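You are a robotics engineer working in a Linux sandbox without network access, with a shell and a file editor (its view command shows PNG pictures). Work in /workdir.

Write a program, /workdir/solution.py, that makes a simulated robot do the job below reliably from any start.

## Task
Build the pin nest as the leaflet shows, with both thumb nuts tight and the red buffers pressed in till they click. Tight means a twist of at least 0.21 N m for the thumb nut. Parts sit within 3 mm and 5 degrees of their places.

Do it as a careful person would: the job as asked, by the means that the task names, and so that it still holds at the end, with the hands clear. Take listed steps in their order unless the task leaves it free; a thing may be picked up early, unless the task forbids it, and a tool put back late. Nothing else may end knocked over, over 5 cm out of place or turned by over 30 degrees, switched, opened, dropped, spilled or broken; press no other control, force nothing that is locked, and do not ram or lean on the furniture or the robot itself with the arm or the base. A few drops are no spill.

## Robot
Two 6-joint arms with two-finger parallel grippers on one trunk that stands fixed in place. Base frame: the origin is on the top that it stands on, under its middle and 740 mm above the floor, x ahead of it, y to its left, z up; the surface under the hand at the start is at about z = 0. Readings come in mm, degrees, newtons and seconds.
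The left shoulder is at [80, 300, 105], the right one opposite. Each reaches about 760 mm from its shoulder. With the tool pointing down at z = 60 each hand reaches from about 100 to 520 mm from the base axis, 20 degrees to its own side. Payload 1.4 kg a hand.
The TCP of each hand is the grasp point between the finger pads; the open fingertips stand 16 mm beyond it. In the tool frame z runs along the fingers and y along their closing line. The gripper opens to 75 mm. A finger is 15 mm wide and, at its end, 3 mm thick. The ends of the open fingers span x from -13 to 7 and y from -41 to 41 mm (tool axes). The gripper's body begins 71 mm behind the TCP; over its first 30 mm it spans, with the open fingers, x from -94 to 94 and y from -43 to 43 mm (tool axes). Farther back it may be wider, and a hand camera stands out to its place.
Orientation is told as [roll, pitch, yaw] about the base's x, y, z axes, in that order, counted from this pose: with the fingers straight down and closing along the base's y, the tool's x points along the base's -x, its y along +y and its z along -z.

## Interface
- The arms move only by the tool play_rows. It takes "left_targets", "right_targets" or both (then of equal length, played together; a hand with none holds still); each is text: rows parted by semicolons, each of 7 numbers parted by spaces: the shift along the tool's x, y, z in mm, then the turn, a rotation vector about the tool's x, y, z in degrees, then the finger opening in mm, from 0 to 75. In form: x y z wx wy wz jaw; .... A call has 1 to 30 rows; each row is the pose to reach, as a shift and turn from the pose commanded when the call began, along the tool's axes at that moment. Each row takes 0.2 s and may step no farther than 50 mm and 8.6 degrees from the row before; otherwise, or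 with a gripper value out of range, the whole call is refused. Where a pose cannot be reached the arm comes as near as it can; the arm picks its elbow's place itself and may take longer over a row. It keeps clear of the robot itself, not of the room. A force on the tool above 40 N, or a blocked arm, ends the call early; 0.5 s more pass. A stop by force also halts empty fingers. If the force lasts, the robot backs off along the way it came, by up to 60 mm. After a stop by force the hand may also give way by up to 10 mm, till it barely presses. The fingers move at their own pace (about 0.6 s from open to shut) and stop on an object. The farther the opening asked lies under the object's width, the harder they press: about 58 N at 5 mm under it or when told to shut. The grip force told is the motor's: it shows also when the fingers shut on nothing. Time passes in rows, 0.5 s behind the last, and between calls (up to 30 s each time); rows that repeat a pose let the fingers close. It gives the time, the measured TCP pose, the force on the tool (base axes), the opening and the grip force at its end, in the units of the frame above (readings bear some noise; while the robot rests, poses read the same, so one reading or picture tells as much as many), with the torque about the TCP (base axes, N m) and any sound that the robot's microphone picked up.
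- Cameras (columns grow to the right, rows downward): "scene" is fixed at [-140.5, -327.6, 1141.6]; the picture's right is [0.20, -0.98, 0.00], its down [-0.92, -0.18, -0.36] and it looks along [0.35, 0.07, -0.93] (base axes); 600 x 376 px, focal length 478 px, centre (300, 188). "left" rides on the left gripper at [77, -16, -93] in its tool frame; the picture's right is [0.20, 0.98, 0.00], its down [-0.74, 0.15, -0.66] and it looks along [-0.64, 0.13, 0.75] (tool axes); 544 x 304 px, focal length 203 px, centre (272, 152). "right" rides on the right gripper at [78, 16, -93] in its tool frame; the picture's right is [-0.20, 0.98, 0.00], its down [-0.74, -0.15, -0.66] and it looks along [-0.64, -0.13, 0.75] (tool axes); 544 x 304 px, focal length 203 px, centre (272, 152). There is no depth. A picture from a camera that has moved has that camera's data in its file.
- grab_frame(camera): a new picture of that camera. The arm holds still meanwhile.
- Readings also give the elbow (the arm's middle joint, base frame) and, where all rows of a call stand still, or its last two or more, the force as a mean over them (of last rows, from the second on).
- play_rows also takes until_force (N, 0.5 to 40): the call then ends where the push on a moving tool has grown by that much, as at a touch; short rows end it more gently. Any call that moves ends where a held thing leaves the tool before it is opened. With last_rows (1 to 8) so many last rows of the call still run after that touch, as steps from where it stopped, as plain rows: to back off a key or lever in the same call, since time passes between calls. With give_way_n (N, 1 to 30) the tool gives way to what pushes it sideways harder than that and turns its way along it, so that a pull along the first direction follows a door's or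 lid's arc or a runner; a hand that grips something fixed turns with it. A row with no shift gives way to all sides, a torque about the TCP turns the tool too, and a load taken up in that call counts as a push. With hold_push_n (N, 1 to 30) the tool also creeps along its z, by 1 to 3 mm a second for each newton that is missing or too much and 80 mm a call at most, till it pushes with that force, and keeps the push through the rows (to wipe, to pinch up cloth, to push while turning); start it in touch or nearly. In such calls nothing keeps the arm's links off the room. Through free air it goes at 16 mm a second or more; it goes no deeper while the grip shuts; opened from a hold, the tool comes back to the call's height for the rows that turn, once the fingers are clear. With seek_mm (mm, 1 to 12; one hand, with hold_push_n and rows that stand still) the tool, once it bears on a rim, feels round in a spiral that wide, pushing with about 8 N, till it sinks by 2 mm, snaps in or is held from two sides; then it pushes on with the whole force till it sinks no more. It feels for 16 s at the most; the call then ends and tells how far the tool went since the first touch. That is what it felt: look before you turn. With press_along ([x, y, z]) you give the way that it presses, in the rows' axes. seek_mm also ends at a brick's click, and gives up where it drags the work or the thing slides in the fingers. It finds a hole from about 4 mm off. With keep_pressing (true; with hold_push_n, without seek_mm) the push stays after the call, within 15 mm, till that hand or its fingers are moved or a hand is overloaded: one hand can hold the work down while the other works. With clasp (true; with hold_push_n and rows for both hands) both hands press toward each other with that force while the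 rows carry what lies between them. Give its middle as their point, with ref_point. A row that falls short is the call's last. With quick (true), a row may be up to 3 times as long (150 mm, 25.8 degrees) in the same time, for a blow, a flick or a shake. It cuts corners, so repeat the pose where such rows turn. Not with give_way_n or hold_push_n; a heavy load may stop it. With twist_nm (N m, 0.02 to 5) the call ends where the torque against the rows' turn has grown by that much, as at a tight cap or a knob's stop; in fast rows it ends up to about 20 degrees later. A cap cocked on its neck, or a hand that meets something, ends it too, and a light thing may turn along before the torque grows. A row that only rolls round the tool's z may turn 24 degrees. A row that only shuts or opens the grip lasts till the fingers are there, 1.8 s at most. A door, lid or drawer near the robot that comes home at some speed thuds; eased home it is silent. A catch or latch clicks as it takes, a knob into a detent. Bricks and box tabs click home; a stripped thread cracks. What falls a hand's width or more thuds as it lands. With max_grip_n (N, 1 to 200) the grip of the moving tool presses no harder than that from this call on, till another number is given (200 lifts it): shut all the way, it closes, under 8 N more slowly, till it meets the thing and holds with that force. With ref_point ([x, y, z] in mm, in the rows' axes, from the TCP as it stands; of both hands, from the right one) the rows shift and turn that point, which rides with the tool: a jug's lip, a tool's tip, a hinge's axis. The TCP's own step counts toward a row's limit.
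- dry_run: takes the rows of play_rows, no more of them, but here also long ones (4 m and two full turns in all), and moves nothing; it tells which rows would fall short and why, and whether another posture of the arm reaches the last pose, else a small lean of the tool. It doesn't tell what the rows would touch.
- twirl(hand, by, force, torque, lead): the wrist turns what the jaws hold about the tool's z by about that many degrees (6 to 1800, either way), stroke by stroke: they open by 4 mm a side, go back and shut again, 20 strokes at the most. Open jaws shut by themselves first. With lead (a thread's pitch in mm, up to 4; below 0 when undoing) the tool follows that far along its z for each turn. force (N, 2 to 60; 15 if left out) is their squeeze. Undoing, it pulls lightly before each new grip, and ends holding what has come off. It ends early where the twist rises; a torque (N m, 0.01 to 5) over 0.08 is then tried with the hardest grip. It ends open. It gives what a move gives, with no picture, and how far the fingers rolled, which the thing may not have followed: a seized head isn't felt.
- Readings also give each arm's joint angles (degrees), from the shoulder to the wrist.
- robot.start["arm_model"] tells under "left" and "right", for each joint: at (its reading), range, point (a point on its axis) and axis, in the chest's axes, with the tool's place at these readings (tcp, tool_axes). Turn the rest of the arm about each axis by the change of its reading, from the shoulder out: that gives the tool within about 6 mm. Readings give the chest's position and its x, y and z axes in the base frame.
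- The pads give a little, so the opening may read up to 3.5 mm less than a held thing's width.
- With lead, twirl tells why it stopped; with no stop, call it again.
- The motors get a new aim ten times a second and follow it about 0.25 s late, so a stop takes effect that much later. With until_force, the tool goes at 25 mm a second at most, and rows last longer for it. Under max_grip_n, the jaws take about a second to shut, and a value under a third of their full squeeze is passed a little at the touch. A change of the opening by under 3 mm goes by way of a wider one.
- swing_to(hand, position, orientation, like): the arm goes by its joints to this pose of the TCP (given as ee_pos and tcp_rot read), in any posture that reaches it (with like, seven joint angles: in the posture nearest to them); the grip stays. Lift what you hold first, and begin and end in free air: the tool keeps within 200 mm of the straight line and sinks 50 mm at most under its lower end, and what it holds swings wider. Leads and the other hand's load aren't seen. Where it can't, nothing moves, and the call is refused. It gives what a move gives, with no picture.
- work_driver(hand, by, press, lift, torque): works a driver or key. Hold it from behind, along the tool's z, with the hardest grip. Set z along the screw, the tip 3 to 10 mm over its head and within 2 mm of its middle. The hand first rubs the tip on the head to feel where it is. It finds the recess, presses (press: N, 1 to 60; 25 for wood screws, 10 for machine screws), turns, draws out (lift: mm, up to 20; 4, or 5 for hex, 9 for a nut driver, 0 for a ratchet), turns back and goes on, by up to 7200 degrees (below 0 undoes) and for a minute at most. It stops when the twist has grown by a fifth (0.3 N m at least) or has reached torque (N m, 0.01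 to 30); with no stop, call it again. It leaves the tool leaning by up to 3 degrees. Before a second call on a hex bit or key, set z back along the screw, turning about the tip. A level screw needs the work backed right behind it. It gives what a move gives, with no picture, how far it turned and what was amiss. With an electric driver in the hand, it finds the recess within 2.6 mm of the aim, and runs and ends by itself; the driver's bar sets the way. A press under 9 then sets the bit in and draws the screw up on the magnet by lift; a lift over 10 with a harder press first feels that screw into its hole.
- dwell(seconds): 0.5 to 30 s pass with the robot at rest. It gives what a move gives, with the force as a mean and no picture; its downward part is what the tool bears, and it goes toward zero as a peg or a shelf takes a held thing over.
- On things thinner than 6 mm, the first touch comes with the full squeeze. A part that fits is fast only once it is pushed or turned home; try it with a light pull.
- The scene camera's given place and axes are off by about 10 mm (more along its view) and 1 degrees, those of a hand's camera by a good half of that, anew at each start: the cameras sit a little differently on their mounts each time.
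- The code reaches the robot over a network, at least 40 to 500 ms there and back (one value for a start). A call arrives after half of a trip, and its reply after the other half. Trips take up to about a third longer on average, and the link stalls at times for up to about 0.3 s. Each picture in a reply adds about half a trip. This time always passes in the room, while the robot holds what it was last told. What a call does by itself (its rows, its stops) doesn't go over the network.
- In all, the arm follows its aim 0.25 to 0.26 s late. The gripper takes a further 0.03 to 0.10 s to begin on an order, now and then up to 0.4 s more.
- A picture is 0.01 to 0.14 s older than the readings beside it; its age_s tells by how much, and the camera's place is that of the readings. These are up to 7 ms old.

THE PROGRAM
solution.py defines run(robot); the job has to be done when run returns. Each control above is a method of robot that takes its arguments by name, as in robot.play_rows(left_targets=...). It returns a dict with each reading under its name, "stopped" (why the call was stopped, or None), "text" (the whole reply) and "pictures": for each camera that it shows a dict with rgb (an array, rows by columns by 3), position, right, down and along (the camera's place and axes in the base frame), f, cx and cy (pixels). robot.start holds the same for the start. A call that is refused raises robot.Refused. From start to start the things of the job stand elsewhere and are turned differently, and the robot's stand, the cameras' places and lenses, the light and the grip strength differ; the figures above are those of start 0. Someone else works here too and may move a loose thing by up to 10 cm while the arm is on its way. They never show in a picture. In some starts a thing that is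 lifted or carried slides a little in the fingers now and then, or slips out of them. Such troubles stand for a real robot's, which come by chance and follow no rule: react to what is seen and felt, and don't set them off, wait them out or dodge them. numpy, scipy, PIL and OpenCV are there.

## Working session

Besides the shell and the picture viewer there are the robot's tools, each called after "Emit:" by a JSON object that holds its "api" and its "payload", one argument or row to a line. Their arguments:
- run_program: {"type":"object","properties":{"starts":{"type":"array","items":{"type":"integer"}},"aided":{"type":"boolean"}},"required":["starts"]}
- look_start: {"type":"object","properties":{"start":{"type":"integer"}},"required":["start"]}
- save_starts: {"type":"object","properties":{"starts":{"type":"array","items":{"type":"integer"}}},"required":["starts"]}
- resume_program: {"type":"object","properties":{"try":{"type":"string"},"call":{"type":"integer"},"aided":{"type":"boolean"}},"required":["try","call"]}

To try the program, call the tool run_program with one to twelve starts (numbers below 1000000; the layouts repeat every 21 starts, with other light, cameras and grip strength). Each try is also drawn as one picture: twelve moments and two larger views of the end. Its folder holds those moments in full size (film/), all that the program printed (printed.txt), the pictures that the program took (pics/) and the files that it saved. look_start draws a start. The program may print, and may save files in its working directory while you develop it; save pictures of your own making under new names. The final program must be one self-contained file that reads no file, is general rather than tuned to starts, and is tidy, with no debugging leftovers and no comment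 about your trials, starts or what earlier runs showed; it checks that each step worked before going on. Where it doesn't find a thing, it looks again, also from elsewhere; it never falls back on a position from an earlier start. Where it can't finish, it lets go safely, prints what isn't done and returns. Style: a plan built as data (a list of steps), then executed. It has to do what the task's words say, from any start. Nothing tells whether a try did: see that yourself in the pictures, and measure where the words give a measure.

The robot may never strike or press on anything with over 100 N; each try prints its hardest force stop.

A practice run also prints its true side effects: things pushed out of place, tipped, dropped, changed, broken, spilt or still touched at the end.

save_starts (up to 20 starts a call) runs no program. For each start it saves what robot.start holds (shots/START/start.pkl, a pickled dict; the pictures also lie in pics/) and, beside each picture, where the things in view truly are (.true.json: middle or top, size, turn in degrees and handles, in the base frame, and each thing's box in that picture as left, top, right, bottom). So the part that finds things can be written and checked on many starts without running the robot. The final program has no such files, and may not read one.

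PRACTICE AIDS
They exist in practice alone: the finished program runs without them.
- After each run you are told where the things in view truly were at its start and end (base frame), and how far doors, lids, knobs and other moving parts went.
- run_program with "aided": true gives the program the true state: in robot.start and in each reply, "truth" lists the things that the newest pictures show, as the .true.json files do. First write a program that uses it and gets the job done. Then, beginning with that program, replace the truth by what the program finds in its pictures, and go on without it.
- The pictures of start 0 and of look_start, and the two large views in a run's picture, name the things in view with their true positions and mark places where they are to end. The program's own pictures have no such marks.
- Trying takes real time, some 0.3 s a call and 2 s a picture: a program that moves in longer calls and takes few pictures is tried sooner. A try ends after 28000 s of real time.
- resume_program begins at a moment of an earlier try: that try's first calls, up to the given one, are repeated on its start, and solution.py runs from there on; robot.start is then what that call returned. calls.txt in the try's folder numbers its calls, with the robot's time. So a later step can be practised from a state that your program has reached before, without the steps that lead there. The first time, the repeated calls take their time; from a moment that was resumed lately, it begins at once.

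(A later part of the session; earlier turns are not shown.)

View /workdir/v/a.png

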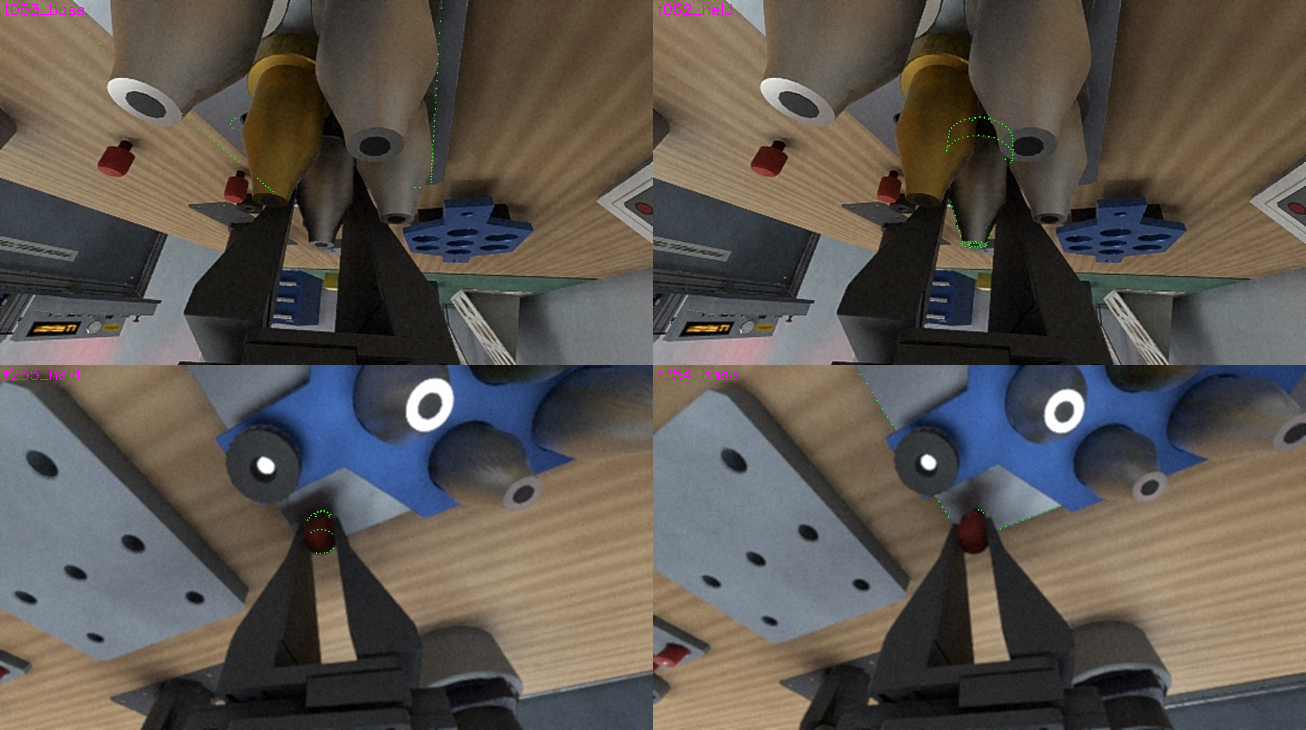

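```bash
cd /workdir; ls; wc -l src/*.py; cat build.py; cat src/a_geometry.py src/b_shapes.py
```

```text
build.py
dev
exp
pics
runs
shots
solution.py
src
start0
v
   185 src/a_geometry.py
   172 src/b_shapes.py
   161 src/c_vision.py
   124 src/d_calibration.py
   273 src/e_finding.py
   161 src/f_scene.py
   258 src/g_hand.py
   255 src/h_planning.py
   508 src/i_job.py
  2097 total
import glob,sys
src=''.join(open(f).read() for f in sorted(glob.glob('/workdir/src/[a-z]_*.py')))
open('/workdir/dev/lib.py','w').write(src)
if sys.argv[1:]==['final']:
    open('/workdir/solution.py','w').write(''.join(l for l in src.splitlines(True) if not l.rstrip().endswith('#D')))
elif len(sys.argv)>1:
    open('/workdir/solution.py','w').write(src+''.join('\n\n'+open(f).read() for f in sys.argv[1:]))
"""Build the pin nest: seven pins, two sleeves, the keeper, two thumb nuts and two buffers.

Lengths are in mm and angles in degrees. A pose is a 4x4 matrix; a step is six numbers,
a shift and a rotation vector, both along the base axes.
"""
import itertools
from collections import Counter, namedtuple
from contextlib import suppress
from functools import cache, cached_property

import cv2
import numpy as np
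from scipy.sparse.csgraph import shortest_path
from scipy.spatial.transform import Rotation

DEG = np.pi / 180
UP = np.array([0.0, 0.0, 1.0])


# ---------------------------------------------------------------- poses

def rot_x(angle):
    c, s = np.cos(angle * DEG), np.sin(angle * DEG)
    return np.array([[1, 0, 0], [0, c, -s], [0, s, c]])


def rot_y(angle):
    c, s = np.cos(angle * DEG), np.sin(angle * DEG)
    return np.array([[c, 0, s], [0, 1, 0], [-s, 0, c]])


def rot_z(angle):
    c, s = np.cos(angle * DEG), np.sin(angle * DEG)
    return np.array([[c, -s, 0], [s, c, 0], [0, 0, 1]])


def rot_vector(vector):
    return cv2.Rodrigues(np.asarray(vector, float) * DEG)[0]


def pose(place=(0, 0, 0), axes=np.eye(3)):
    result = np.eye(4)
    result[:3, :3], result[:3, 3] = axes, place
    return result


def inverse(frame):
    return pose(-frame[:3, 3] @ frame[:3, :3], frame[:3, :3].T)


def out_of(frame, points):
    return np.asarray(points) @ frame[:3, :3].T + frame[:3, 3]


def into(frame, points):
    return (points - frame[:3, 3]) @ frame[:3, :3]


def nudged(frame, step):
    return pose(frame[:3, 3] + step[:3], rot_vector(step[3:]) @ frame[:3, :3])


def raised(frame, height):
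    return pose(frame[:3, 3] + height * UP, frame[:3, :3])


def step_between(start, end):
    turn = Rotation.from_matrix(end[:3, :3] @ start[:3, :3].T).as_rotvec(degrees=True)
    return np.r_[end[:3, 3] - start[:3, 3], turn]


def lever(arm):
    """Matrix that turns a step of a body into the step of a point of it at `arm`."""
    x, y, z = arm * DEG
    result = np.eye(6)
    result[:3, 3:] = [[0, z, -y], [-z, 0, x], [y, -x, 0]]
    return result


def spread(*deviations):
    return np.diag(np.square(np.array(deviations, float)))


def length(vectors):
    return np.sqrt(np.sum(np.square(vectors), axis=-1))


def unit(vectors):
    return vectors / (length(vectors)[..., None] + 1e-9)


def heading(vector):
    return np.arctan2(vector[1], vector[0]) / DEG


def lean_of(frame):
    return np.arccos(np.clip(frame[2, 2], -1, 1)) / DEG


# ---------------------------------------------------------------- arm kinematics

SIDES = {"left": 1, "right": -1}
JOINT_MIN = np.array([-148.0, -88, 2, -88, 2, -118])
JOINT_MAX = np.array([173.0, 118, 175, 88, 178, 118])
FINGERS_DOWN = np.diag([-1.0, 1, -1])
UPPER_ARM, FOREARM, WRIST_LINK = 264.0, np.array([245.0, 0, 60]), 74.0
WRIST_TO_TCP = np.array([-44, 0, -166.3])


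def arm_foot(side):
    return np.array([60.0, 300 * side, 105])


def arm_chain(side, joints):
    """Tool pose, and the shoulder, elbow and two wrist points."""
    axes = rot_z(-side * joints[0])
    shoulder = arm_foot(side) + 20 * axes[:, 0]
    axes = axes @ rot_y(joints[1])
    elbow = shoulder + UPPER_ARM * axes[:, 2]
    axes = axes @ rot_y(joints[2] - 90)
    wrist = elbow + axes @ FOREARM
    axes = axes @ rot_y(joints[3] - 90)
    knuckle = wrist - WRIST_LINK * axes[:, 2]
    axes = axes @ rot_x(side * (joints[4] - 90)) @ rot_z(side * joints[5])
    return pose(knuckle + axes @ WRIST_TO_TCP, axes @ FINGERS_DOWN), np.array([shoulder, elbow, wrist, knuckle])


def tool_at(side, joints):
    return arm_chain(side, joints)[0]


def joints_for(side, tool):
    """Joint angles for a tool pose, elbow up; NaN where it is out of reach."""
    axes = tool[:3, :3] @ FINGERS_DOWN
    knuckle = tool[:3, 3] - axes @ WRIST_TO_TCP - arm_foot(side)
    swing = heading(knuckle)
    local = rot_z(-swing) @ axes
    sway = np.arcsin(np.clip(-local[1, 2], -1, 1)) / DEG
    pitch = np.arctan2(local[0, 2], local[2, 2])
    roll = np.arctan2(local[1, 0], local[1, 1]) / DEG
    out = np.hypot(knuckle[0], knuckle[1]) - 20 + WRIST_LINK * np.sin(pitch)
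    up = knuckle[2] + WRIST_LINK * np.cos(pitch)
    forearm = length(FOREARM)
    cosine = (out ** 2 + up ** 2 - UPPER_ARM ** 2 - forearm ** 2) / (2 * UPPER_ARM * forearm)
    if abs(cosine) > 0.97:
        return np.full(6, np.nan)
    bend = np.arccos(cosine)
    shoulder = (np.arctan2(out, up) - np.arctan2(forearm * np.sin(bend), UPPER_ARM + forearm * cosine)) / DEG
    elbow = (bend + np.arctan2(FOREARM[2], FOREARM[0])) / DEG
    return np.array([-side * swing, shoulder, elbow, pitch / DEG + 180 - shoulder - elbow, 90 + side * sway, side * roll])


def joint_room(joints):
    """How far the tightest joint is from its limit."""
    return float(np.nan_to_num(np.minimum(joints - JOINT_MIN, JOINT_MAX - joints), nan=-99).min())


def weight_torques(side, joints):
    """Rough torque of the arm's own weight on each joint, in N m."""
    tool, (shoulder, elbow, wrist, knuckle) = arm_chain(side, joints)
    centres = np.array([(shoulder + elbow) / 2, (elbow + wrist) / 2, knuckle, knuckle + 70 * tool[:3, 2]])
    weights = np.array([12.7, 9.8, 8.3, 7.4]) / 1000
    ahead = rot_z(-side * joints[0])[:, 0]
    pitches = [weights[k:] @ (centres[k:] - pivot) @ ahead for k, pivot in enumerate((shoulder, elbow, wrist))]
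    sway = weights[3] * 70 * np.sin((90 - joints[4]) * DEG)
    return np.array([0, *pitches, sway, 0])


def tool_pose(place, yaw=0.0, tilt=0.0):
    """Fingers down, then tilted forward about their closing line."""
    return pose(place, rot_z(yaw) @ rot_y(-tilt) @ FINGERS_DOWN)


def yaw_of(tool):
    return heading(tool[:3, 1]) - 90


def tool_reading(reply, name):
    axes = Rotation.from_euler("xyz", reply[name + "_tcp_rot"], degrees=True).as_matrix()
    return pose(reply[name + "_ee_pos"], axes @ FINGERS_DOWN)


def camera_reading(frame):
    u, _, v = np.linalg.svd(np.array([frame["right"], frame["down"], frame["along"]]).T)
    return pose(frame["position"], u @ v)


# ---------------------------------------------------------------- shapes

def line_points(start, end, spacing):
    """Points along a line, each followed by its direction."""
    start, end = np.array(start, float), np.array(end, float)
    count = max(int(length(end - start) / spacing), 1)
    points = start + np.outer((np.arange(count) + 0.5) / count, end - start)
    return np.hstack([points, np.tile(unit(end - start), (count, 1))])


def ring_points(centre, radius, spacing):
    count = max(int(2 * np.pi * radius / spacing), 12)
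    angles = np.arange(count) * 2 * np.pi / count
    c, s, zero = np.cos(angles), np.sin(angles), np.zeros(count)
    return np.stack([radius * c, radius * s, zero, -s, c, zero], 1) + [*centre, 0, 0, 0]


class Section:
    """Signed distance to a flat figure: a polygon with round holes."""
    CELL, BORDER = 0.25, 30

    def __init__(self, polygon, holes=()):
        polygon = np.array(polygon, float)
        self.corner = polygon.min(0) - self.BORDER
        columns, rows = ((polygon.max(0) + self.BORDER - self.corner) / self.CELL).astype(int)
        solid = np.zeros((rows, columns), np.uint8)
        cv2.fillPoly(solid, [np.int32((polygon - self.corner) / self.CELL)], 1)
        for x, y, radius in holes:
            cv2.circle(solid, np.int32(([x, y] - self.corner) / self.CELL).tolist(), int(radius / self.CELL), 0, -1)
        outside, inside = (cv2.distanceTransform(side, cv2.DIST_L2, 5) for side in (1 - solid, solid))
        self.table = (outside - inside) * self.CELL

    def distance(self, x, y):
        columns = ((x - self.corner[0]) / self.CELL).astype(int).clip(0, self.table.shape[1] - 1)
        rows = ((y - self.corner[1]) / self.CELL).astype(int).clip(0, self.table.shape[0] - 1)
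        return self.table[rows, columns]


class Turned:
    """A solid of revolution about z; `profile` runs upward as (radius, z), `rings` are its visible creases."""

    def __init__(self, profile, rings, spacing=2.0):
        self.profile, self.spacing = np.array(profile, float), spacing
        self.section = Section(np.vstack([self.profile, self.profile[::-1] * [-1, 1]]))
        self.rings = np.vstack([ring_points((0, 0, z), radius, spacing) for radius, z in rings])
        self.radius, self.height = self.profile.max(0)
        self.reach = length(self.profile - [0, self.height / 2]).max() + self.height / 2
        self.skin = np.vstack([ring_points((0, 0, z), radius, 9)[:, :3] for radius, z in profile])

    def distance(self, points):
        return self.section.distance(np.hypot(points[..., 0], points[..., 1]), points[..., 2])

    def edges(self, eye):
        found = [self.rings]
        away, bearing = np.hypot(eye[0], eye[1]) + 1e-6, np.arctan2(eye[1], eye[0])
        for (r0, z0), (r1, z1) in zip(self.profile, self.profile[1:]):
            cosine = (r0 + (r1 - r0) / (z1 - z0) * (eye[2] - z0)) / away if z1 > z0 + 1.5 else 1
            if abs(cosine) < 0.95:
                for angle in bearing + np.arccos(cosine) * np.array([-1, 1]):
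                    c, s = np.cos(angle), np.sin(angle)
                    found.append(line_points((r0 * c, r0 * s, z0), (r1 * c, r1 * s, z1), self.spacing))
        return np.vstack(found)


class Plate:
    """A flat plate on z = 0 with an anticlockwise outline and holes given as (x, y, radius)."""

    def __init__(self, outline, holes, height, spacing=4.0):
        self.outline, self.holes, self.height = np.array(outline, float), np.array(holes, float), height
        self.section, self.footprint = Section(outline, holes), Section(outline)
        self.reach = length(self.outline).max() + height / 2
        sides = zip(self.outline, np.roll(self.outline, -1, 0))
        self.foot = np.vstack([line_points((*a, 0), (*b, 0), spacing) for a, b in sides if length(b - a) > 12])
        rims = [ring_points((x, y, height), radius, spacing) for x, y, radius in holes]
        self.face = np.vstack([self.foot + [0, 0, height, 0, 0, 0], *rims])
        self.skin = (self.face[::3, :3] * [1, 1, 0])

    def distance(self, points):
        above = np.abs(points[..., 2] - self.height / 2) - self.height / 2
        return np.maximum(self.section.distance(points[..., 0], points[..., 1]), above)

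    def edges(self, eye):
        sight = unit(eye - self.foot[:, :3])
        facing = sight[:, 0] * self.foot[:, 4] - sight[:, 1] * self.foot[:, 3]
        return np.vstack([self.face, self.foot[facing > 0.3][::2]])


def mirrored(quarter):
    """A whole outline from its corners in the first quadrant."""
    half = [*quarter, *[(-x, y) for x, y in quarter[::-1]]]
    return [*half, *[(-x, -y) for x, y in half]]


def chamfered(half_x, half_y, cut):
    return mirrored([(half_x, half_y - cut), (half_x - cut, half_y)])


PITCH, STUD_OUT = 41.5, 95.0
PIN_PLACES = [(0.0, 0.0)] + [(PITCH * np.sin(a * DEG), PITCH * np.cos(a * DEG)) for a in range(0, 360, 60)]
STUD_PLACES = [(0.0, -STUD_OUT), (0.0, STUD_OUT)]
BUFFER_PLACES = [(-47.0, -94.0), (-47.0, 94.0)]

# Where a part goes on the base: the heights at which its foot meets its hole or stud, is surely caught by it, and rests.
Seat = namedtuple("Seat", "kind spot entry caught rest")
PIN_SEATS = [Seat("steel pin" if any(spot) else "brass pin", spot, 18, 15.5, 6) for spot in PIN_PLACES]
SLEEVE_SEATS = [Seat("sleeve", spot, 48, 45.5, 18) for spot in STUD_PLACES]
KEEPER_SEAT = Seat("keeper", (0.0, 0.0), 62, 34, 30)
NUT_SEATS = [Seat("nut", spot, 48, 46.8, 38) for spot in STUD_PLACES]
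BUFFER_SEATS = [Seat("buffer", spot, 18, 15.5, 8) for spot in BUFFER_PLACES]
SEATS = [*PIN_SEATS, *SLEEVE_SEATS, KEEPER_SEAT, *NUT_SEATS, *BUFFER_SEATS]

BASE = Plate(chamfered(63, 112, 5), [(*p, 6.4) for p in PIN_PLACES] + [(*p, 3.9) for p in BUFFER_PLACES], 18)
HOLDER = Plate(chamfered(82, 82, 5), [(0, 0, 6.4)] + [(x, y, 6.4) for x, y in mirrored([(54, 54)])], 18)
KEEPER = Plate(mirrored([(58, 41.8), (17, 68.2), (17, 111)]),
               [(*p, 14.0) for p in PIN_PLACES] + [(*p, 4.2) for p in STUD_PLACES], 8)
STUD = Turned([(3.3, 0), (3.3, 30)], [(3.2, 30)])
PIN = Turned([(5.8, 0), (5.8, 12), (17.7, 12), (17.7, 23.7), (13.8, 23.7), (13.8, 46.3), (5.0, 70)],
             [(5.8, 0), (17.7, 12), (17.6, 23.2), (5.4, 70), (2.7, 70)], 2.5)
SLEEVE = Turned([(9.9, 0), (9.9, 12)], [(9.9, 0), (9.9, 12), (4.0, 12)])
NUT = Turned([(6, 0), (6, 4.6), (13.7, 4.6), (13.7, 14.3)], [(13.7, 4.6), (13.7, 14.3), (3.8, 14.3)])
BUFFER = Turned([(4.1, 0), (4.1, 11), (9.1, 11), (7.8, 27.8)], [(4.1, 0), (9.1, 11), (7.8, 27.8)])

PLATE_REST = Plate(chamfered(40, 55, 1), [], 15)
MOUNTING_PLATE = Plate(chamfered(37, 101, 3), [], 20)
ARM_FOOT = Turned([(48, 0), (48, 150)], [(48, 0)])
MAST = Turned([(54, 0), (54, 70), (45, 70), (45, 400)], [(54, 0)])

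# The outline of the right hand's fingers as its camera sees them: corners for shut jaws, and the edges between them.
FINGER_CORNERS = np.array([
    [6.7, -2.6, 14.4], [6.5, -7.6, -12.3], [5.9, -23.6, -48.5], [4.9, -24.8, -68.0], [5.3, -0.4, 15.4],
    [-7.0, 0.0, 13.2], [-52.8, -2.9, -38.0], [5.9, 2.5, 15.3], [6.5, 7.1, -12.5], [6.1, 24.8, -54.2],
    [6.4, 24.6, -62.0], [-30.0, 24.1, -62.3], [6.1, 0.0, 14.7], [-4.5, -0.8, 15.3], [-53.3, 2.2, -37.6]])
FINGER_EDGES = [(0, 1), (1, 2), (2, 3), (5, 4), (6, 5), (8, 7), (9, 8), (10, 9), (11, 10), (13, 14)]


def finger_corners(side, jaw):
    corners = FINGER_CORNERS + np.outer([-1] * 7 + [1] * 8, [0, jaw / 2, 0])
    return corners * [1, -side, 1]


class Fingers:
    """The finger outline as a shape; its edges all run with the dark side on the same hand."""
    reach = 0

    def __init__(self, side, jaw):
        corners = finger_corners(side, jaw)
        pairs = [pair[::-side] for pair in FINGER_EDGES]
        self.outline = np.vstack([line_points(*np.linspace(corners[a], corners[b], 11)[[1, -2]], 2) for a, b in pairs])

    def edges(self, eye):
        return self.outline


class Thing:
    """Something in the room: what it is, its shape and where it is believed to be."""

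    def __init__(self, kind, shape, place):
        self.kind, self.shape, self.pose = kind, shape, place
        self.misses, self.fastened = 0, False

    @property
    def place(self):
        return self.pose[:3, 3]

    @property
    def middle(self):
        return out_of(self.pose, [0, 0, self.shape.height / 2])

    def distance(self, points):
        return self.shape.distance(into(self.pose, points))
```

```bash
cd /workdir; cat src/i_job.py
```

```text
# ---------------------------------------------------------------- handling parts

FULL_GRIP, LIGHT_GRIP = 200, 12
TIGHT_TWIST = 0.5
THREAD_PITCH = 1.05
PIN_PIVOT = 43 * UP
WOBBLE = (0.8, 1, 1.2, 1.3, 1.4, 1.4, 1.2, 1, 0.6)


def stood_up(place, foot):
    """The same pose turned upright by the shortest way, with its foot at the given point."""
    axis = np.cross(place[:3, 2], UP)
    return pose(foot, rot_vector(unit(axis) * lean_of(place)) @ place[:3, :3])


def pads_in(grip, shape):
    """The point between the pads at which they bear on a part, in the tool's frame."""
    return out_of(grip, (0, TAB_GRIP * (shape is KEEPER), HOLDS[shape].height))


class Workshop:
    """The two hands and the scene; one hand works at a time while the other is parked."""

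    def __init__(self, robot):
        self.robot = robot
        self.hands = [Hand(robot, name) for name in SIDES]
        self.hand = self.hands[0]
        self.scene = Scene([hand.model for hand in self.hands])

    # -- going about

    def park(self, hand):
        if np.abs(hand.joints - PARKED).max() > 5:
            hand.follow(find_way(hand, self.scene, PARKED), rest=0, pause=1)

    def use(self, hand):
        if hand is not self.hand:
            self.park(self.hand)
        self.hand = hand

    def travel(self, tool):
        self.hand.follow(find_way(self.hand, self.scene, self.hand.model.joints(tool)), pause=1)

    # -- looking

    def sweep_table(self, hand):
        """Pictures of all the table round one arm."""
        self.use(hand)
        self.park(hand)
        hand.jaw, shots = 75.0, []
        for joints in SURVEY:
            hand.follow([np.array(joints, float) - [9 * (self.scene.setbacks % 3), 0, 0, 0, 0, 0]])
            shots.append(hand.grab())
        hand.follow([PARKED], rest=0)
        return shots

    def look_round(self):
        """Calibrate the arms and find everything on the table."""
        for hand in self.hands:
            hand.follow([np.array([hand.joints[0], -5, 90, 78, 90, 0]), PARKED], rest=0)
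        views = []
        for hand in self.hands:
            shots = self.sweep_table(hand)
            hand.model.fit_mount([frame for frame, _, _ in shots], hand.opening)
            views += [View(frame, hand.model, joints, jaw) for frame, joints, jaw in shots]
        if not self.scene.calibrate(views):
            raise Trouble("the base is not in sight")
        self.scene.take_stock(views)
        self.scene.map_clutter(views)

    def search(self, point):
        """Look for parts round a point, and all over the table if that leaves one missing."""
        scene, views = self.scene, []
        hand = max(self.hands, key=lambda one: len(viewpoints(one, scene, point)) + 0.5 * (one is self.hand))
        self.use(hand)
        for tool in viewpoints(hand, scene, point):
            self.travel(tool)
            hand.set_jaw(75.0)
            views.append(hand.look())
        dump("search", self, views, point)  #D
        scene.follow_base(views)
        scene.take_stock(views, length((FINE.points - point)[..., :2]) < 180)
        print("   searched", point, len(views), "missing", dict(scene.missing()))  #D
        for hand in sorted(self.hands, key=lambda one: one is not self.hand):
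            if scene.missing():
                views += [View(frame, hand.model, joints, jaw) for frame, joints, jaw in self.sweep_table(hand)]
                dump("sweep", self, views, point)  #D
                scene.take_stock(views)
                print("   swept; missing", dict(scene.missing()))  #D
        compare(self)  #D

    def see_part(self, thing, reach=9):
        """Update where a loose part is from a new picture."""
        view, others = self.hand.look(), self.scene.besides(thing)
        shifts = table_shifts(reach, 1.5)
        scores = np.nan_to_num(view.shifted_scores(thing.shape, thing.pose, shifts)) - length(shifts) / 100
        start = nudged(thing.pose, np.r_[shifts[scores.argmax()], 0, 0, 0])
        doubt = resting_doubt(thing.pose, reach / 2) + view.doubt_at(thing.place)
        fit = fit_outline([view], thing.shape, thing.pose, doubt, (3, 3, 2, 2), others, start)
        trace("part", view, thing.shape, fit, thing.pose, others)  #D
        if fit.score < 0.45:
            raise Trouble(f"the {thing.kind} is not where it was")
        thing.pose = fit.pose

    def see_base(self, view):
        """Where the base is in this view."""
        base = self.scene.base
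        others = self.scene.besides(base)
        fit = fit_outline([view], BASE, base.pose, 4 * view.doubt_at(base.place), (6, 4, 3, 2, 2), others)
        trace("base", view, BASE, fit, base.pose, others)  #D
        if fit.score < 0.5:
            raise Trouble("the base is not where it was")
        return fit.pose

    def see_held(self, view, shift=1.5, sink=2.5, slides=(0,), turns=(0,), pivot=None, least=0.45):
        """Update where the held part sits in the fingers, in which it may have slid down or turned by the given amounts."""
        hand = self.hand
        tool, thing = hand.tool, hand.held
        others = self.scene.named("brass pin", "steel pin") if thing.shape is KEEPER else ()
        pads = out_of(tool, pads_in(hand.grip, thing.shape) if pivot is None else out_of(hand.grip, pivot))
        axes = np.kron(np.eye(2), tool[:3, :3])
        slack = axes @ spread(0.1, 0.1, 0.1, 0.7, 4, 1) @ axes.T + spread(shift, shift, sink, 0, 0, 0)
        fits = []
        for slide, turn in itertools.product(slides, turns):
            guess = pose(pads - slide * UP, rot_vector(turn * tool[:3, 1])) @ pose(-pads) @ tool @ hand.grip
            to_part = lever(guess[:3, 3] - pads + slide * UP)
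            fit = fit_outline([view], thing.shape, guess, to_part @ slack @ to_part.T, (8, 6, 4, 3, 2, 2), others)
            fits.append((0.04 * (slide > 0) + 0.04 * (turn != 0) - fit.score, fit))
        fit = cheapest(fits, None)[1]
        trace("held", view, thing.shape, fit, tool @ hand.grip, others)  #D
        if fit.score < least:
            raise Trouble(f"the {thing.kind} is not in the fingers as it was")
        hand.grip, thing.pose = inverse(tool) @ fit.pose, fit.pose

    def see_carried(self, view):
        try:
            self.see_held(view, slides=(0, 4, 8), turns=(0, 10, -10), least=0.55)
        except Trouble:
            self.see_held(view, 3, 3, slides=range(0, 25, 6), turns=range(-48, 49, 12))

    # -- taking and putting down

    def pick(self, thing, tool):
        hand, hold = self.hand, HOLDS[thing.shape]
        grip = inverse(tool) @ thing.pose
        pads = pads_in(grip, thing.shape)
        hand.jaw = hold.opening
        self.travel(raised(tool, hold.hover))
        thing.misses += 1
        self.see_part(thing)
        above = raised(thing.pose @ inverse(grip), 7)
        hand.slide(above)
        hand.settle(above, pads, 4)
        self.see_part(thing, 3)
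        target = out_of(thing.pose @ inverse(grip), pads)
        hand.reach_down(pads, target)
        print("   off by", out_of(hand.tool, pads) - target)  #D
        if length(out_of(hand.tool, pads) - target) > 3.5:
            raise Trouble(f"the hand does not get to the {thing.kind}")
        hand.set_jaw(0, max_grip_n=FULL_GRIP)
        print("   width", hand.opening, hand.reply[hand.name + "_gripper_force"])  #D
        if abs(hand.opening + 1 - hold.width) > 3.5:
            raise Trouble(f"the fingers missed the {thing.kind}")
        hand.held, hand.grip = thing, inverse(hand.tool) @ thing.pose
        hand.grip[1, 3] -= pads_in(hand.grip, thing.shape)[1]
        try:
            self.see_held(hand.look(), 1.5, 0.5)
        except Trouble:
            hand.held = None
            raise
        thing.misses -= 1
        print("   grip", hand.grip[:3, 3], tilt_in(hand.grip))  #D

    def let_go(self, opening, rise):
        hand = self.hand
        hand.held.pose, hand.held = hand.tool @ hand.grip, None
        hand.set_jaw(opening)
        hand.rise(rise)

    def swing_upright(self):
        """Ease the grip on a pin that was taken lying, so that its own weight turns it foot down."""
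        hand = self.hand
        way = np.sign(tilt_in(hand.grip))
        tilt = -40 * way
        tool = choose_swing(hand, self.scene, tilt)
        self.travel(tool)
        self.see_carried(hand.look())
        for force in (2, 1, 1):
            hand.set_jaw(0, max_grip_n=force)
            hand.slide(tool @ pose(axes=rot_y(-tilt)), 8)
            hand.wait(3)
            print("   eased to", hand.reply[hand.name + "_gripper_force"])  #D
            hand.set_jaw(0, max_grip_n=FULL_GRIP)
            self.see_held(hand.look(), 2, 2, turns=-way * np.arange(0, abs(tilt_in(hand.grip)) + 30, 8), pivot=PIN_PIVOT)
            print("   swung to", tilt_in(hand.grip), "lean", lean_of(hand.held.pose), into(hand.grip, [0, 0, 7]))  #D
            if way * tilt_in(hand.grip) < 20 + 8 * way:
                break

    def put_down(self, tool):
        hand = self.hand
        thing, hold = hand.held, HOLDS[hand.held.shape]
        place = tool @ hand.grip
        self.travel(raised(tool, 25))
        with suppress(Trouble):
            self.see_carried(hand.look())
        pads = pads_in(hand.grip, thing.shape)
        goal = place @ inverse(hand.grip)
        hand.slide(raised(goal, 6), 10)
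        hand.settle(raised(goal, 6), pads, 2)
        hand.press(raised(goal, -1), pads, WEIGHTS[thing.shape] + 1)
        self.let_go(hold.width + 9, hold.hover)
        lean = min(KINDS[thing.kind].leans if thing.kind in KINDS else [0], key=lambda lean: abs(lean - lean_of(place)))
        thing.pose = pose(thing.middle * [1, 1, 0], rot_z(heading(place[:3, 2] if lean else place[:3, 0]))) @ resting(thing.shape, lean)
        self.see_part(thing)

    def fetch(self, seat):
        """Get a part for a seat into a hand that can put it there; tells the tool's pose at the seat."""
        for _ in range(5):
            if self.hand.held is None:
                hand, thing, tool = choose_part(self.hands, self.scene, seat)
                self.use(hand)
                self.pick(thing, tool)
            hand = self.hand
            if hand.held.shape is PIN and abs(tilt_in(hand.grip)) > 48 and out_of(hand.grip, PIN_SHOULDER[1] * UP)[2] < 12:
                self.swing_upright()
            stance = seat_stance(hand, self.scene, seat, hand.grip)
            if stance.tool is not None:
                return stance.tool
            self.put_down(choose_relay(hand, self.hands, self.scene, seat))
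        raise Trouble(f"the {seat.kind} cannot be brought to its place")

    # -- fitting

    def sight(self, seat, carried=False):
        """Look at the held part and the base; tells the point at which the part's foot enters its seat."""
        view = self.hand.look()
        if carried:
            self.see_carried(view)
        else:
            self.see_held(view, 0.7, 0.7)
        entry = out_of(self.see_base(view), (*seat.spot, seat.entry))
        print("   foot from entry", self.hand.held.place - entry, self.hand.held.pose[:2, 2] / DEG)  #D
        return entry

    def engage(self, seat):
        """Fetch a part and bring its foot into the mouth of its hole or over the top of its stud; tells that point."""
        tool = self.fetch(seat)
        hand = self.hand
        thing = hand.held
        self.travel(raised(tool, SAFE_HEIGHT - seat.rest))
        entry = self.sight(seat, carried=True)
        hand.heard = ""
        for _ in range(5):
            goal = stood_up(thing.pose, entry + 5 * UP) @ inverse(hand.grip)
            hand.slide(goal, 14)
            hand.settle(goal, hand.grip[:3, 3], 2.5)
            entry = self.sight(seat)
            foot = hand.grip[:3, 3]
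            hand.trim(foot, entry)
            hand.land(foot, entry - 11 * UP, WOBBLE)
            print("   landed", out_of(hand.tool, foot) - entry)  #D
            entry = self.sight(seat)
            miss = thing.place - entry
            if miss[2] < seat.caught - seat.entry and length(miss[:2]) < np.clip(-0.7 * miss[2], 2.2, 4.5):
                return entry
            hand.rise(6)
        raise Trouble(f"the {thing.kind} does not find its place")

    def lower(self, foot, force):
        """Take the held part straight down till its foot is at a point, and bear on it."""
        hand = self.hand
        hand.press(stood_up(hand.tool @ hand.grip, foot) @ inverse(hand.grip), hand.grip[:3, 3], force)
        print("   lowered", out_of(hand.tool, hand.grip[:3, 3]) - foot, hand.reply[hand.name + "_force"], hand.heard)  #D

    def confirm(self, seat, thing):
        """Check in a new picture that a part sits in its seat."""
        view = self.hand.look()
        thing.pose = self.scene.place_of(seat)
        seen = self.see_base(view) @ pose((*seat.spot, seat.rest))
        others = self.scene.besides(thing)
        fit = fit_outline([view], thing.shape, seen, spread(0.5, 0.5, 3, 1.5, 1.5, 0.3), (5, 4, 3, 2, 2), others)
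        trace("seated", view, thing.shape, fit, seen, others)  #D
        miss = step_between(raised(seen, 1), fit.pose)
        if fit.score < 0.4 or length(miss[:3]) > 2.8 or length(miss[3:]) > 3:
            thing.pose = nudged(thing.pose, miss * (fit.score > 0.4))
            raise Trouble(f"the {thing.kind} does not sit in its place")
        self.scene.fitted[seat] = thing

    def fit_loosely(self, seat):
        """Put a pin in its hole or a sleeve on its stud."""
        entry = self.engage(seat)
        thing = self.hand.held
        self.lower(entry - (seat.entry - seat.rest) * UP, WEIGHTS[thing.shape] + 2)
        self.let_go(HOLDS[thing.shape].width + 7, 45)
        self.confirm(seat, thing)

    def sight_keeper(self):
        """Look at the held keeper and the base; tells the base's pose, turned as the keeper is."""
        view = self.hand.look()
        self.see_held(view, slides=(0, 3), turns=(0, 6, -6))
        base = turned_like(self.see_base(view), self.hand.held.pose, 180)
        print("   keeper from base", step_between(base, self.hand.held.pose))  #D
        return base

    def fit_keeper(self, seat):
        """Lower the keeper over the pins, whose cones lead it, and on over the studs."""
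        tool = self.fetch(seat)
        hand = self.hand
        keeper = hand.held
        self.travel(raised(tool, SAFE_HEIGHT + 6 - seat.rest))
        self.see_carried(hand.look())
        for heights in ((seat.entry + 6, seat.entry - 4), *[(seat.entry - 2, seat.entry - 6)] * 3):
            for height in heights:
                base = self.sight_keeper()
                goal = raised(base, height) @ inverse(hand.grip)
                hand.slide(goal, 10)
                hand.settle(goal, hand.grip[:3, 3], 2)
            hand.press(raised(base, seat.rest) @ inverse(hand.grip), hand.grip[:3, 3], WEIGHTS[KEEPER] + 2, 4)
            if into(self.sight_keeper(), keeper.place)[2] < seat.caught:
                self.let_go(HOLDS[KEEPER].opening, 60)
                return self.confirm(seat, keeper)
        raise Trouble("the keeper does not go down over the pins")

    def set_on(self, seat):
        """Put a nut on its stud or a buffer in its hole, and keep hold of it."""
        self.engage(seat)
        self.scene.fitted[seat] = self.hand.held

    def take_in_seat(self, seat):
        """Get hold of a part that is in its seat, unless the hand has it already."""
        thing, scene = self.scene.fitted[seat], self.scene
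        if self.hand.held is not thing:
            stances = [(*seat_stance(hand, scene, seat, grip), hand) for hand in self.hands for _, grip in grips_for(thing.shape)[:3]]
            _, tool, hand = cheapest(stances, (*NO_STANCE, None))
            if hand is None:
                raise Trouble(f"no hand can get at the {seat.kind}")
            self.use(hand)
            self.pick(thing, raised(tool, thing.place[2] - scene.place_of(seat)[2, 3]))
        return thing

    # -- fastening

    def see_nut(self, seat):
        """Look at a nut on its stud; tells where its foot is, and how far it has yet to go down."""
        view, nut = self.hand.look(), self.scene.fitted[seat]
        base, others = self.see_base(view), self.scene.besides(nut)
        guesses = [base @ pose((*seat.spot, height)) for height in np.arange(seat.rest, seat.entry, 3)]
        fits = [fit_outline([view], NUT, guess, spread(0.4, 0.4, 2, 0.3, 0.3, 0.3), others=others) for guess in guesses]
        fit = max(fits, key=lambda fit: fit.score)
        trace("nut", view, NUT, fit, guesses[0], others)  #D
        if fit.score < 0.45:
            raise Trouble("the nut is not on its stud")
        height = into(base, fit.pose[:3, 3])[2] - seat.rest
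        nut.pose = raised(self.scene.place_of(seat), height)
        print("   nut height", round(height, 2), "tcp off", self.hand.tool[:3, 3] - fit.pose[:3, 3])  #D
        return fit.pose[:3, 3], height

    def tighten_nut(self, seat):
        """Run a nut down its stud stroke by stroke, feeling for its seat near the end, and pull it tight."""
        nut = self.take_in_seat(seat)
        hand = self.hand
        first, *_, last = stroke_yaws(hand, self.scene, seat)
        descent = THREAD_PITCH * (first - last) / 360
        foot, height = self.see_nut(seat)
        tool, hand.held = stood_up(hand.tool @ hand.grip, foot) @ inverse(hand.grip), None
        hand.set_jaw(0, max_grip_n=LIGHT_GRIP)
        for count in range(int(12 / descent)):
            try:
                hand.spin(tool, foot, last, 18 if count else 8, 0, **({"twist_nm": 0.12} if height < 2.4 * descent else {}))
            except Stopped as stop:  #D
                print("   ", stop)  #D
                if self.see_nut(seat)[1] < 1.5 and self.pull_tight(tool, foot, last):  #D
                    break  #D
            except Stopped:
                if self.see_nut(seat)[1] < 1.5 and self.pull_tight(tool, foot, last):
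                    break
            print("   stroke", count, hand.tool[:3, 3] - foot, hand.opening, hand.twist, hand.reply["time"])  #D
            hand.spin(pose(foot - descent * UP) @ inverse(grip_at(NUT, 0)), foot, first, 21, NUT_OPENING)
            foot, height = self.see_nut(seat) if count % 3 == 0 or height < 4 * descent else (foot - descent * UP, height - descent)
            tool = pose(foot) @ inverse(grip_at(NUT, 0))
        else:
            raise Trouble("the nut does not come tight")
        nut.fastened = True
        hand.set_jaw(NUT_OPENING)
        hand.rise(45)

    def pull_tight(self, tool, foot, last):
        """Go on turning a seated nut with the hardest grip; tells whether the twist came up to the mark."""
        hand, tight = self.hand, False
        hand.set_jaw(0, max_grip_n=FULL_GRIP)
        for yaw in np.arange(hand.yaw_about(foot) - 4, last - 5, -3.5)[:15]:
            hand.spin(tool, foot, yaw, 10, 0)
            print("   twist", round(yaw), hand.twist, (joints_for(hand.side, hand.command) - hand.reading)[5].round(2), hand.heard)  #D
            if tight := hand.twist > TIGHT_TWIST:
                break
        hand.take_over()
        hand.set_jaw(0, max_grip_n=LIGHT_GRIP)
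        return tight

    def press_buffer(self, seat):
        """Press a buffer into its hole, harder each time, till it is heard to snap in."""
        buffer = self.take_in_seat(seat)
        hand = self.hand
        foot = out_of(self.see_base(hand.look()), (*seat.spot, seat.rest))
        for force in (15, 23, 31):
            self.lower(foot, force)
            if "snap" in hand.heard or "click" in hand.heard:
                buffer.fastened = True
                break
        hand.take_over()
        self.let_go(HOLDS[BUFFER].width + 7, 45)
        self.confirm(seat, buffer)
        if not buffer.fastened:
            raise Trouble("the buffer has not clicked")

    # -- when a step has gone wrong

    def free_hand(self, seat):
        """Get the working hand empty and up in the air."""
        hand, scene = self.hand, self.scene
        if hand.held in scene.fitted.values():
            hand.held = None
        if hand.held is not None and not hand.gripping:
            hand.held.pose = hand.tool @ hand.grip
            scene.forget(hand.held)
            hand.held = None
        if hand.held is None:
            hand.set_jaw(min(hand.opening + 8, 75))
        hand.rise(max(110 - hand.tool[2, 3], 10))
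        if hand.held is not None:
            self.put_down(choose_relay(hand, self.hands, scene, seat))

    def recover(self, seat, trouble):
        """Free the hand, and find out where the parts round the place of the trouble now are."""
        point = self.hand.tool[:3, 3] if trouble.place is None else trouble.place
        self.scene.setbacks += 1
        self.free_hand(seat)
        self.search(point)

    def withdraw(self, seat):
        """Leave both hands empty and clear of the work."""
        hand = self.hand
        with suppress(Trouble):
            self.free_hand(seat)
        with suppress(Trouble):
            if hand.held is not None:
                hand.press(raised(hand.tool, -out_of(hand.tool, hand.load())[:, 2].min()), np.zeros(3), 3)
                self.let_go(HOLDS[hand.held.shape].opening, 80)
        with suppress(Trouble):
            self.park(hand)


# ---------------------------------------------------------------- the plan

Step = namedtuple("Step", "name action seat fastens")
PLAN = [
    Step("brass pin in the middle hole", Workshop.fit_loosely, PIN_SEATS[0], False),
    *[Step(f"steel pin {k} in its hole", Workshop.fit_loosely, seat, False) for k, seat in enumerate(PIN_SEATS[1:], 1)],
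    *[Step(f"sleeve {k} on its stud", Workshop.fit_loosely, seat, False) for k, seat in enumerate(SLEEVE_SEATS, 1)],
    Step("keeper over the pins", Workshop.fit_keeper, KEEPER_SEAT, False),
    *[step for k, seat in enumerate(NUT_SEATS, 1) for step in (
        Step(f"thumb nut {k} on its stud", Workshop.set_on, seat, False),
        Step(f"thumb nut {k} tight", Workshop.tighten_nut, seat, True))],
    *[step for k, seat in enumerate(BUFFER_SEATS, 1) for step in (
        Step(f"buffer {k} in its hole", Workshop.set_on, seat, False),
        Step(f"buffer {k} clicked home", Workshop.press_buffer, seat, True))],
]
MOST_TROUBLES_A_STEP = 9


def pending(scene):
    """The steps of the plan that are not done."""
    return [step for step in PLAN if step.seat not in scene.fitted or step.fastens and not scene.fitted[step.seat].fastened]


def carry_out(shop):
    """Take the steps in their order; after a trouble, take stock and go on with the first one that is not done."""
    troubles, upset = Counter(), None
    while steps := pending(shop.scene):
        step = steps[0]
        print("\n==", step.name, "upset" * bool(upset), "t", max(hand.reply["time"] for hand in shop.hands), "call", shop.robot.n, clock())  #D
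        try:
            if upset:
                shop.recover(step.seat, upset)
            else:
                step.action(shop, step.seat)
            upset = None
            save(shop, "c%04d.pkl" % shop.robot.n)  #D
        except Trouble as trouble:
            print(f"{step.name}: {trouble}")
            save(shop, "x%04d.pkl" % shop.robot.n)  #D
            troubles[step], upset = troubles[step] + 1, trouble
            if troubles[step] >= MOST_TROUBLES_A_STEP:
                return


def run(robot):
    shop = Workshop(robot)
    try:
        shop.look_round()
        carry_out(shop)
    except Trouble as trouble:
        print(trouble)
    left = pending(shop.scene)
    shop.withdraw(left[0].seat if left else None)
    print("Not done: " + "; ".join(step.name for step in left) if left else "The pin nest is built.")
```

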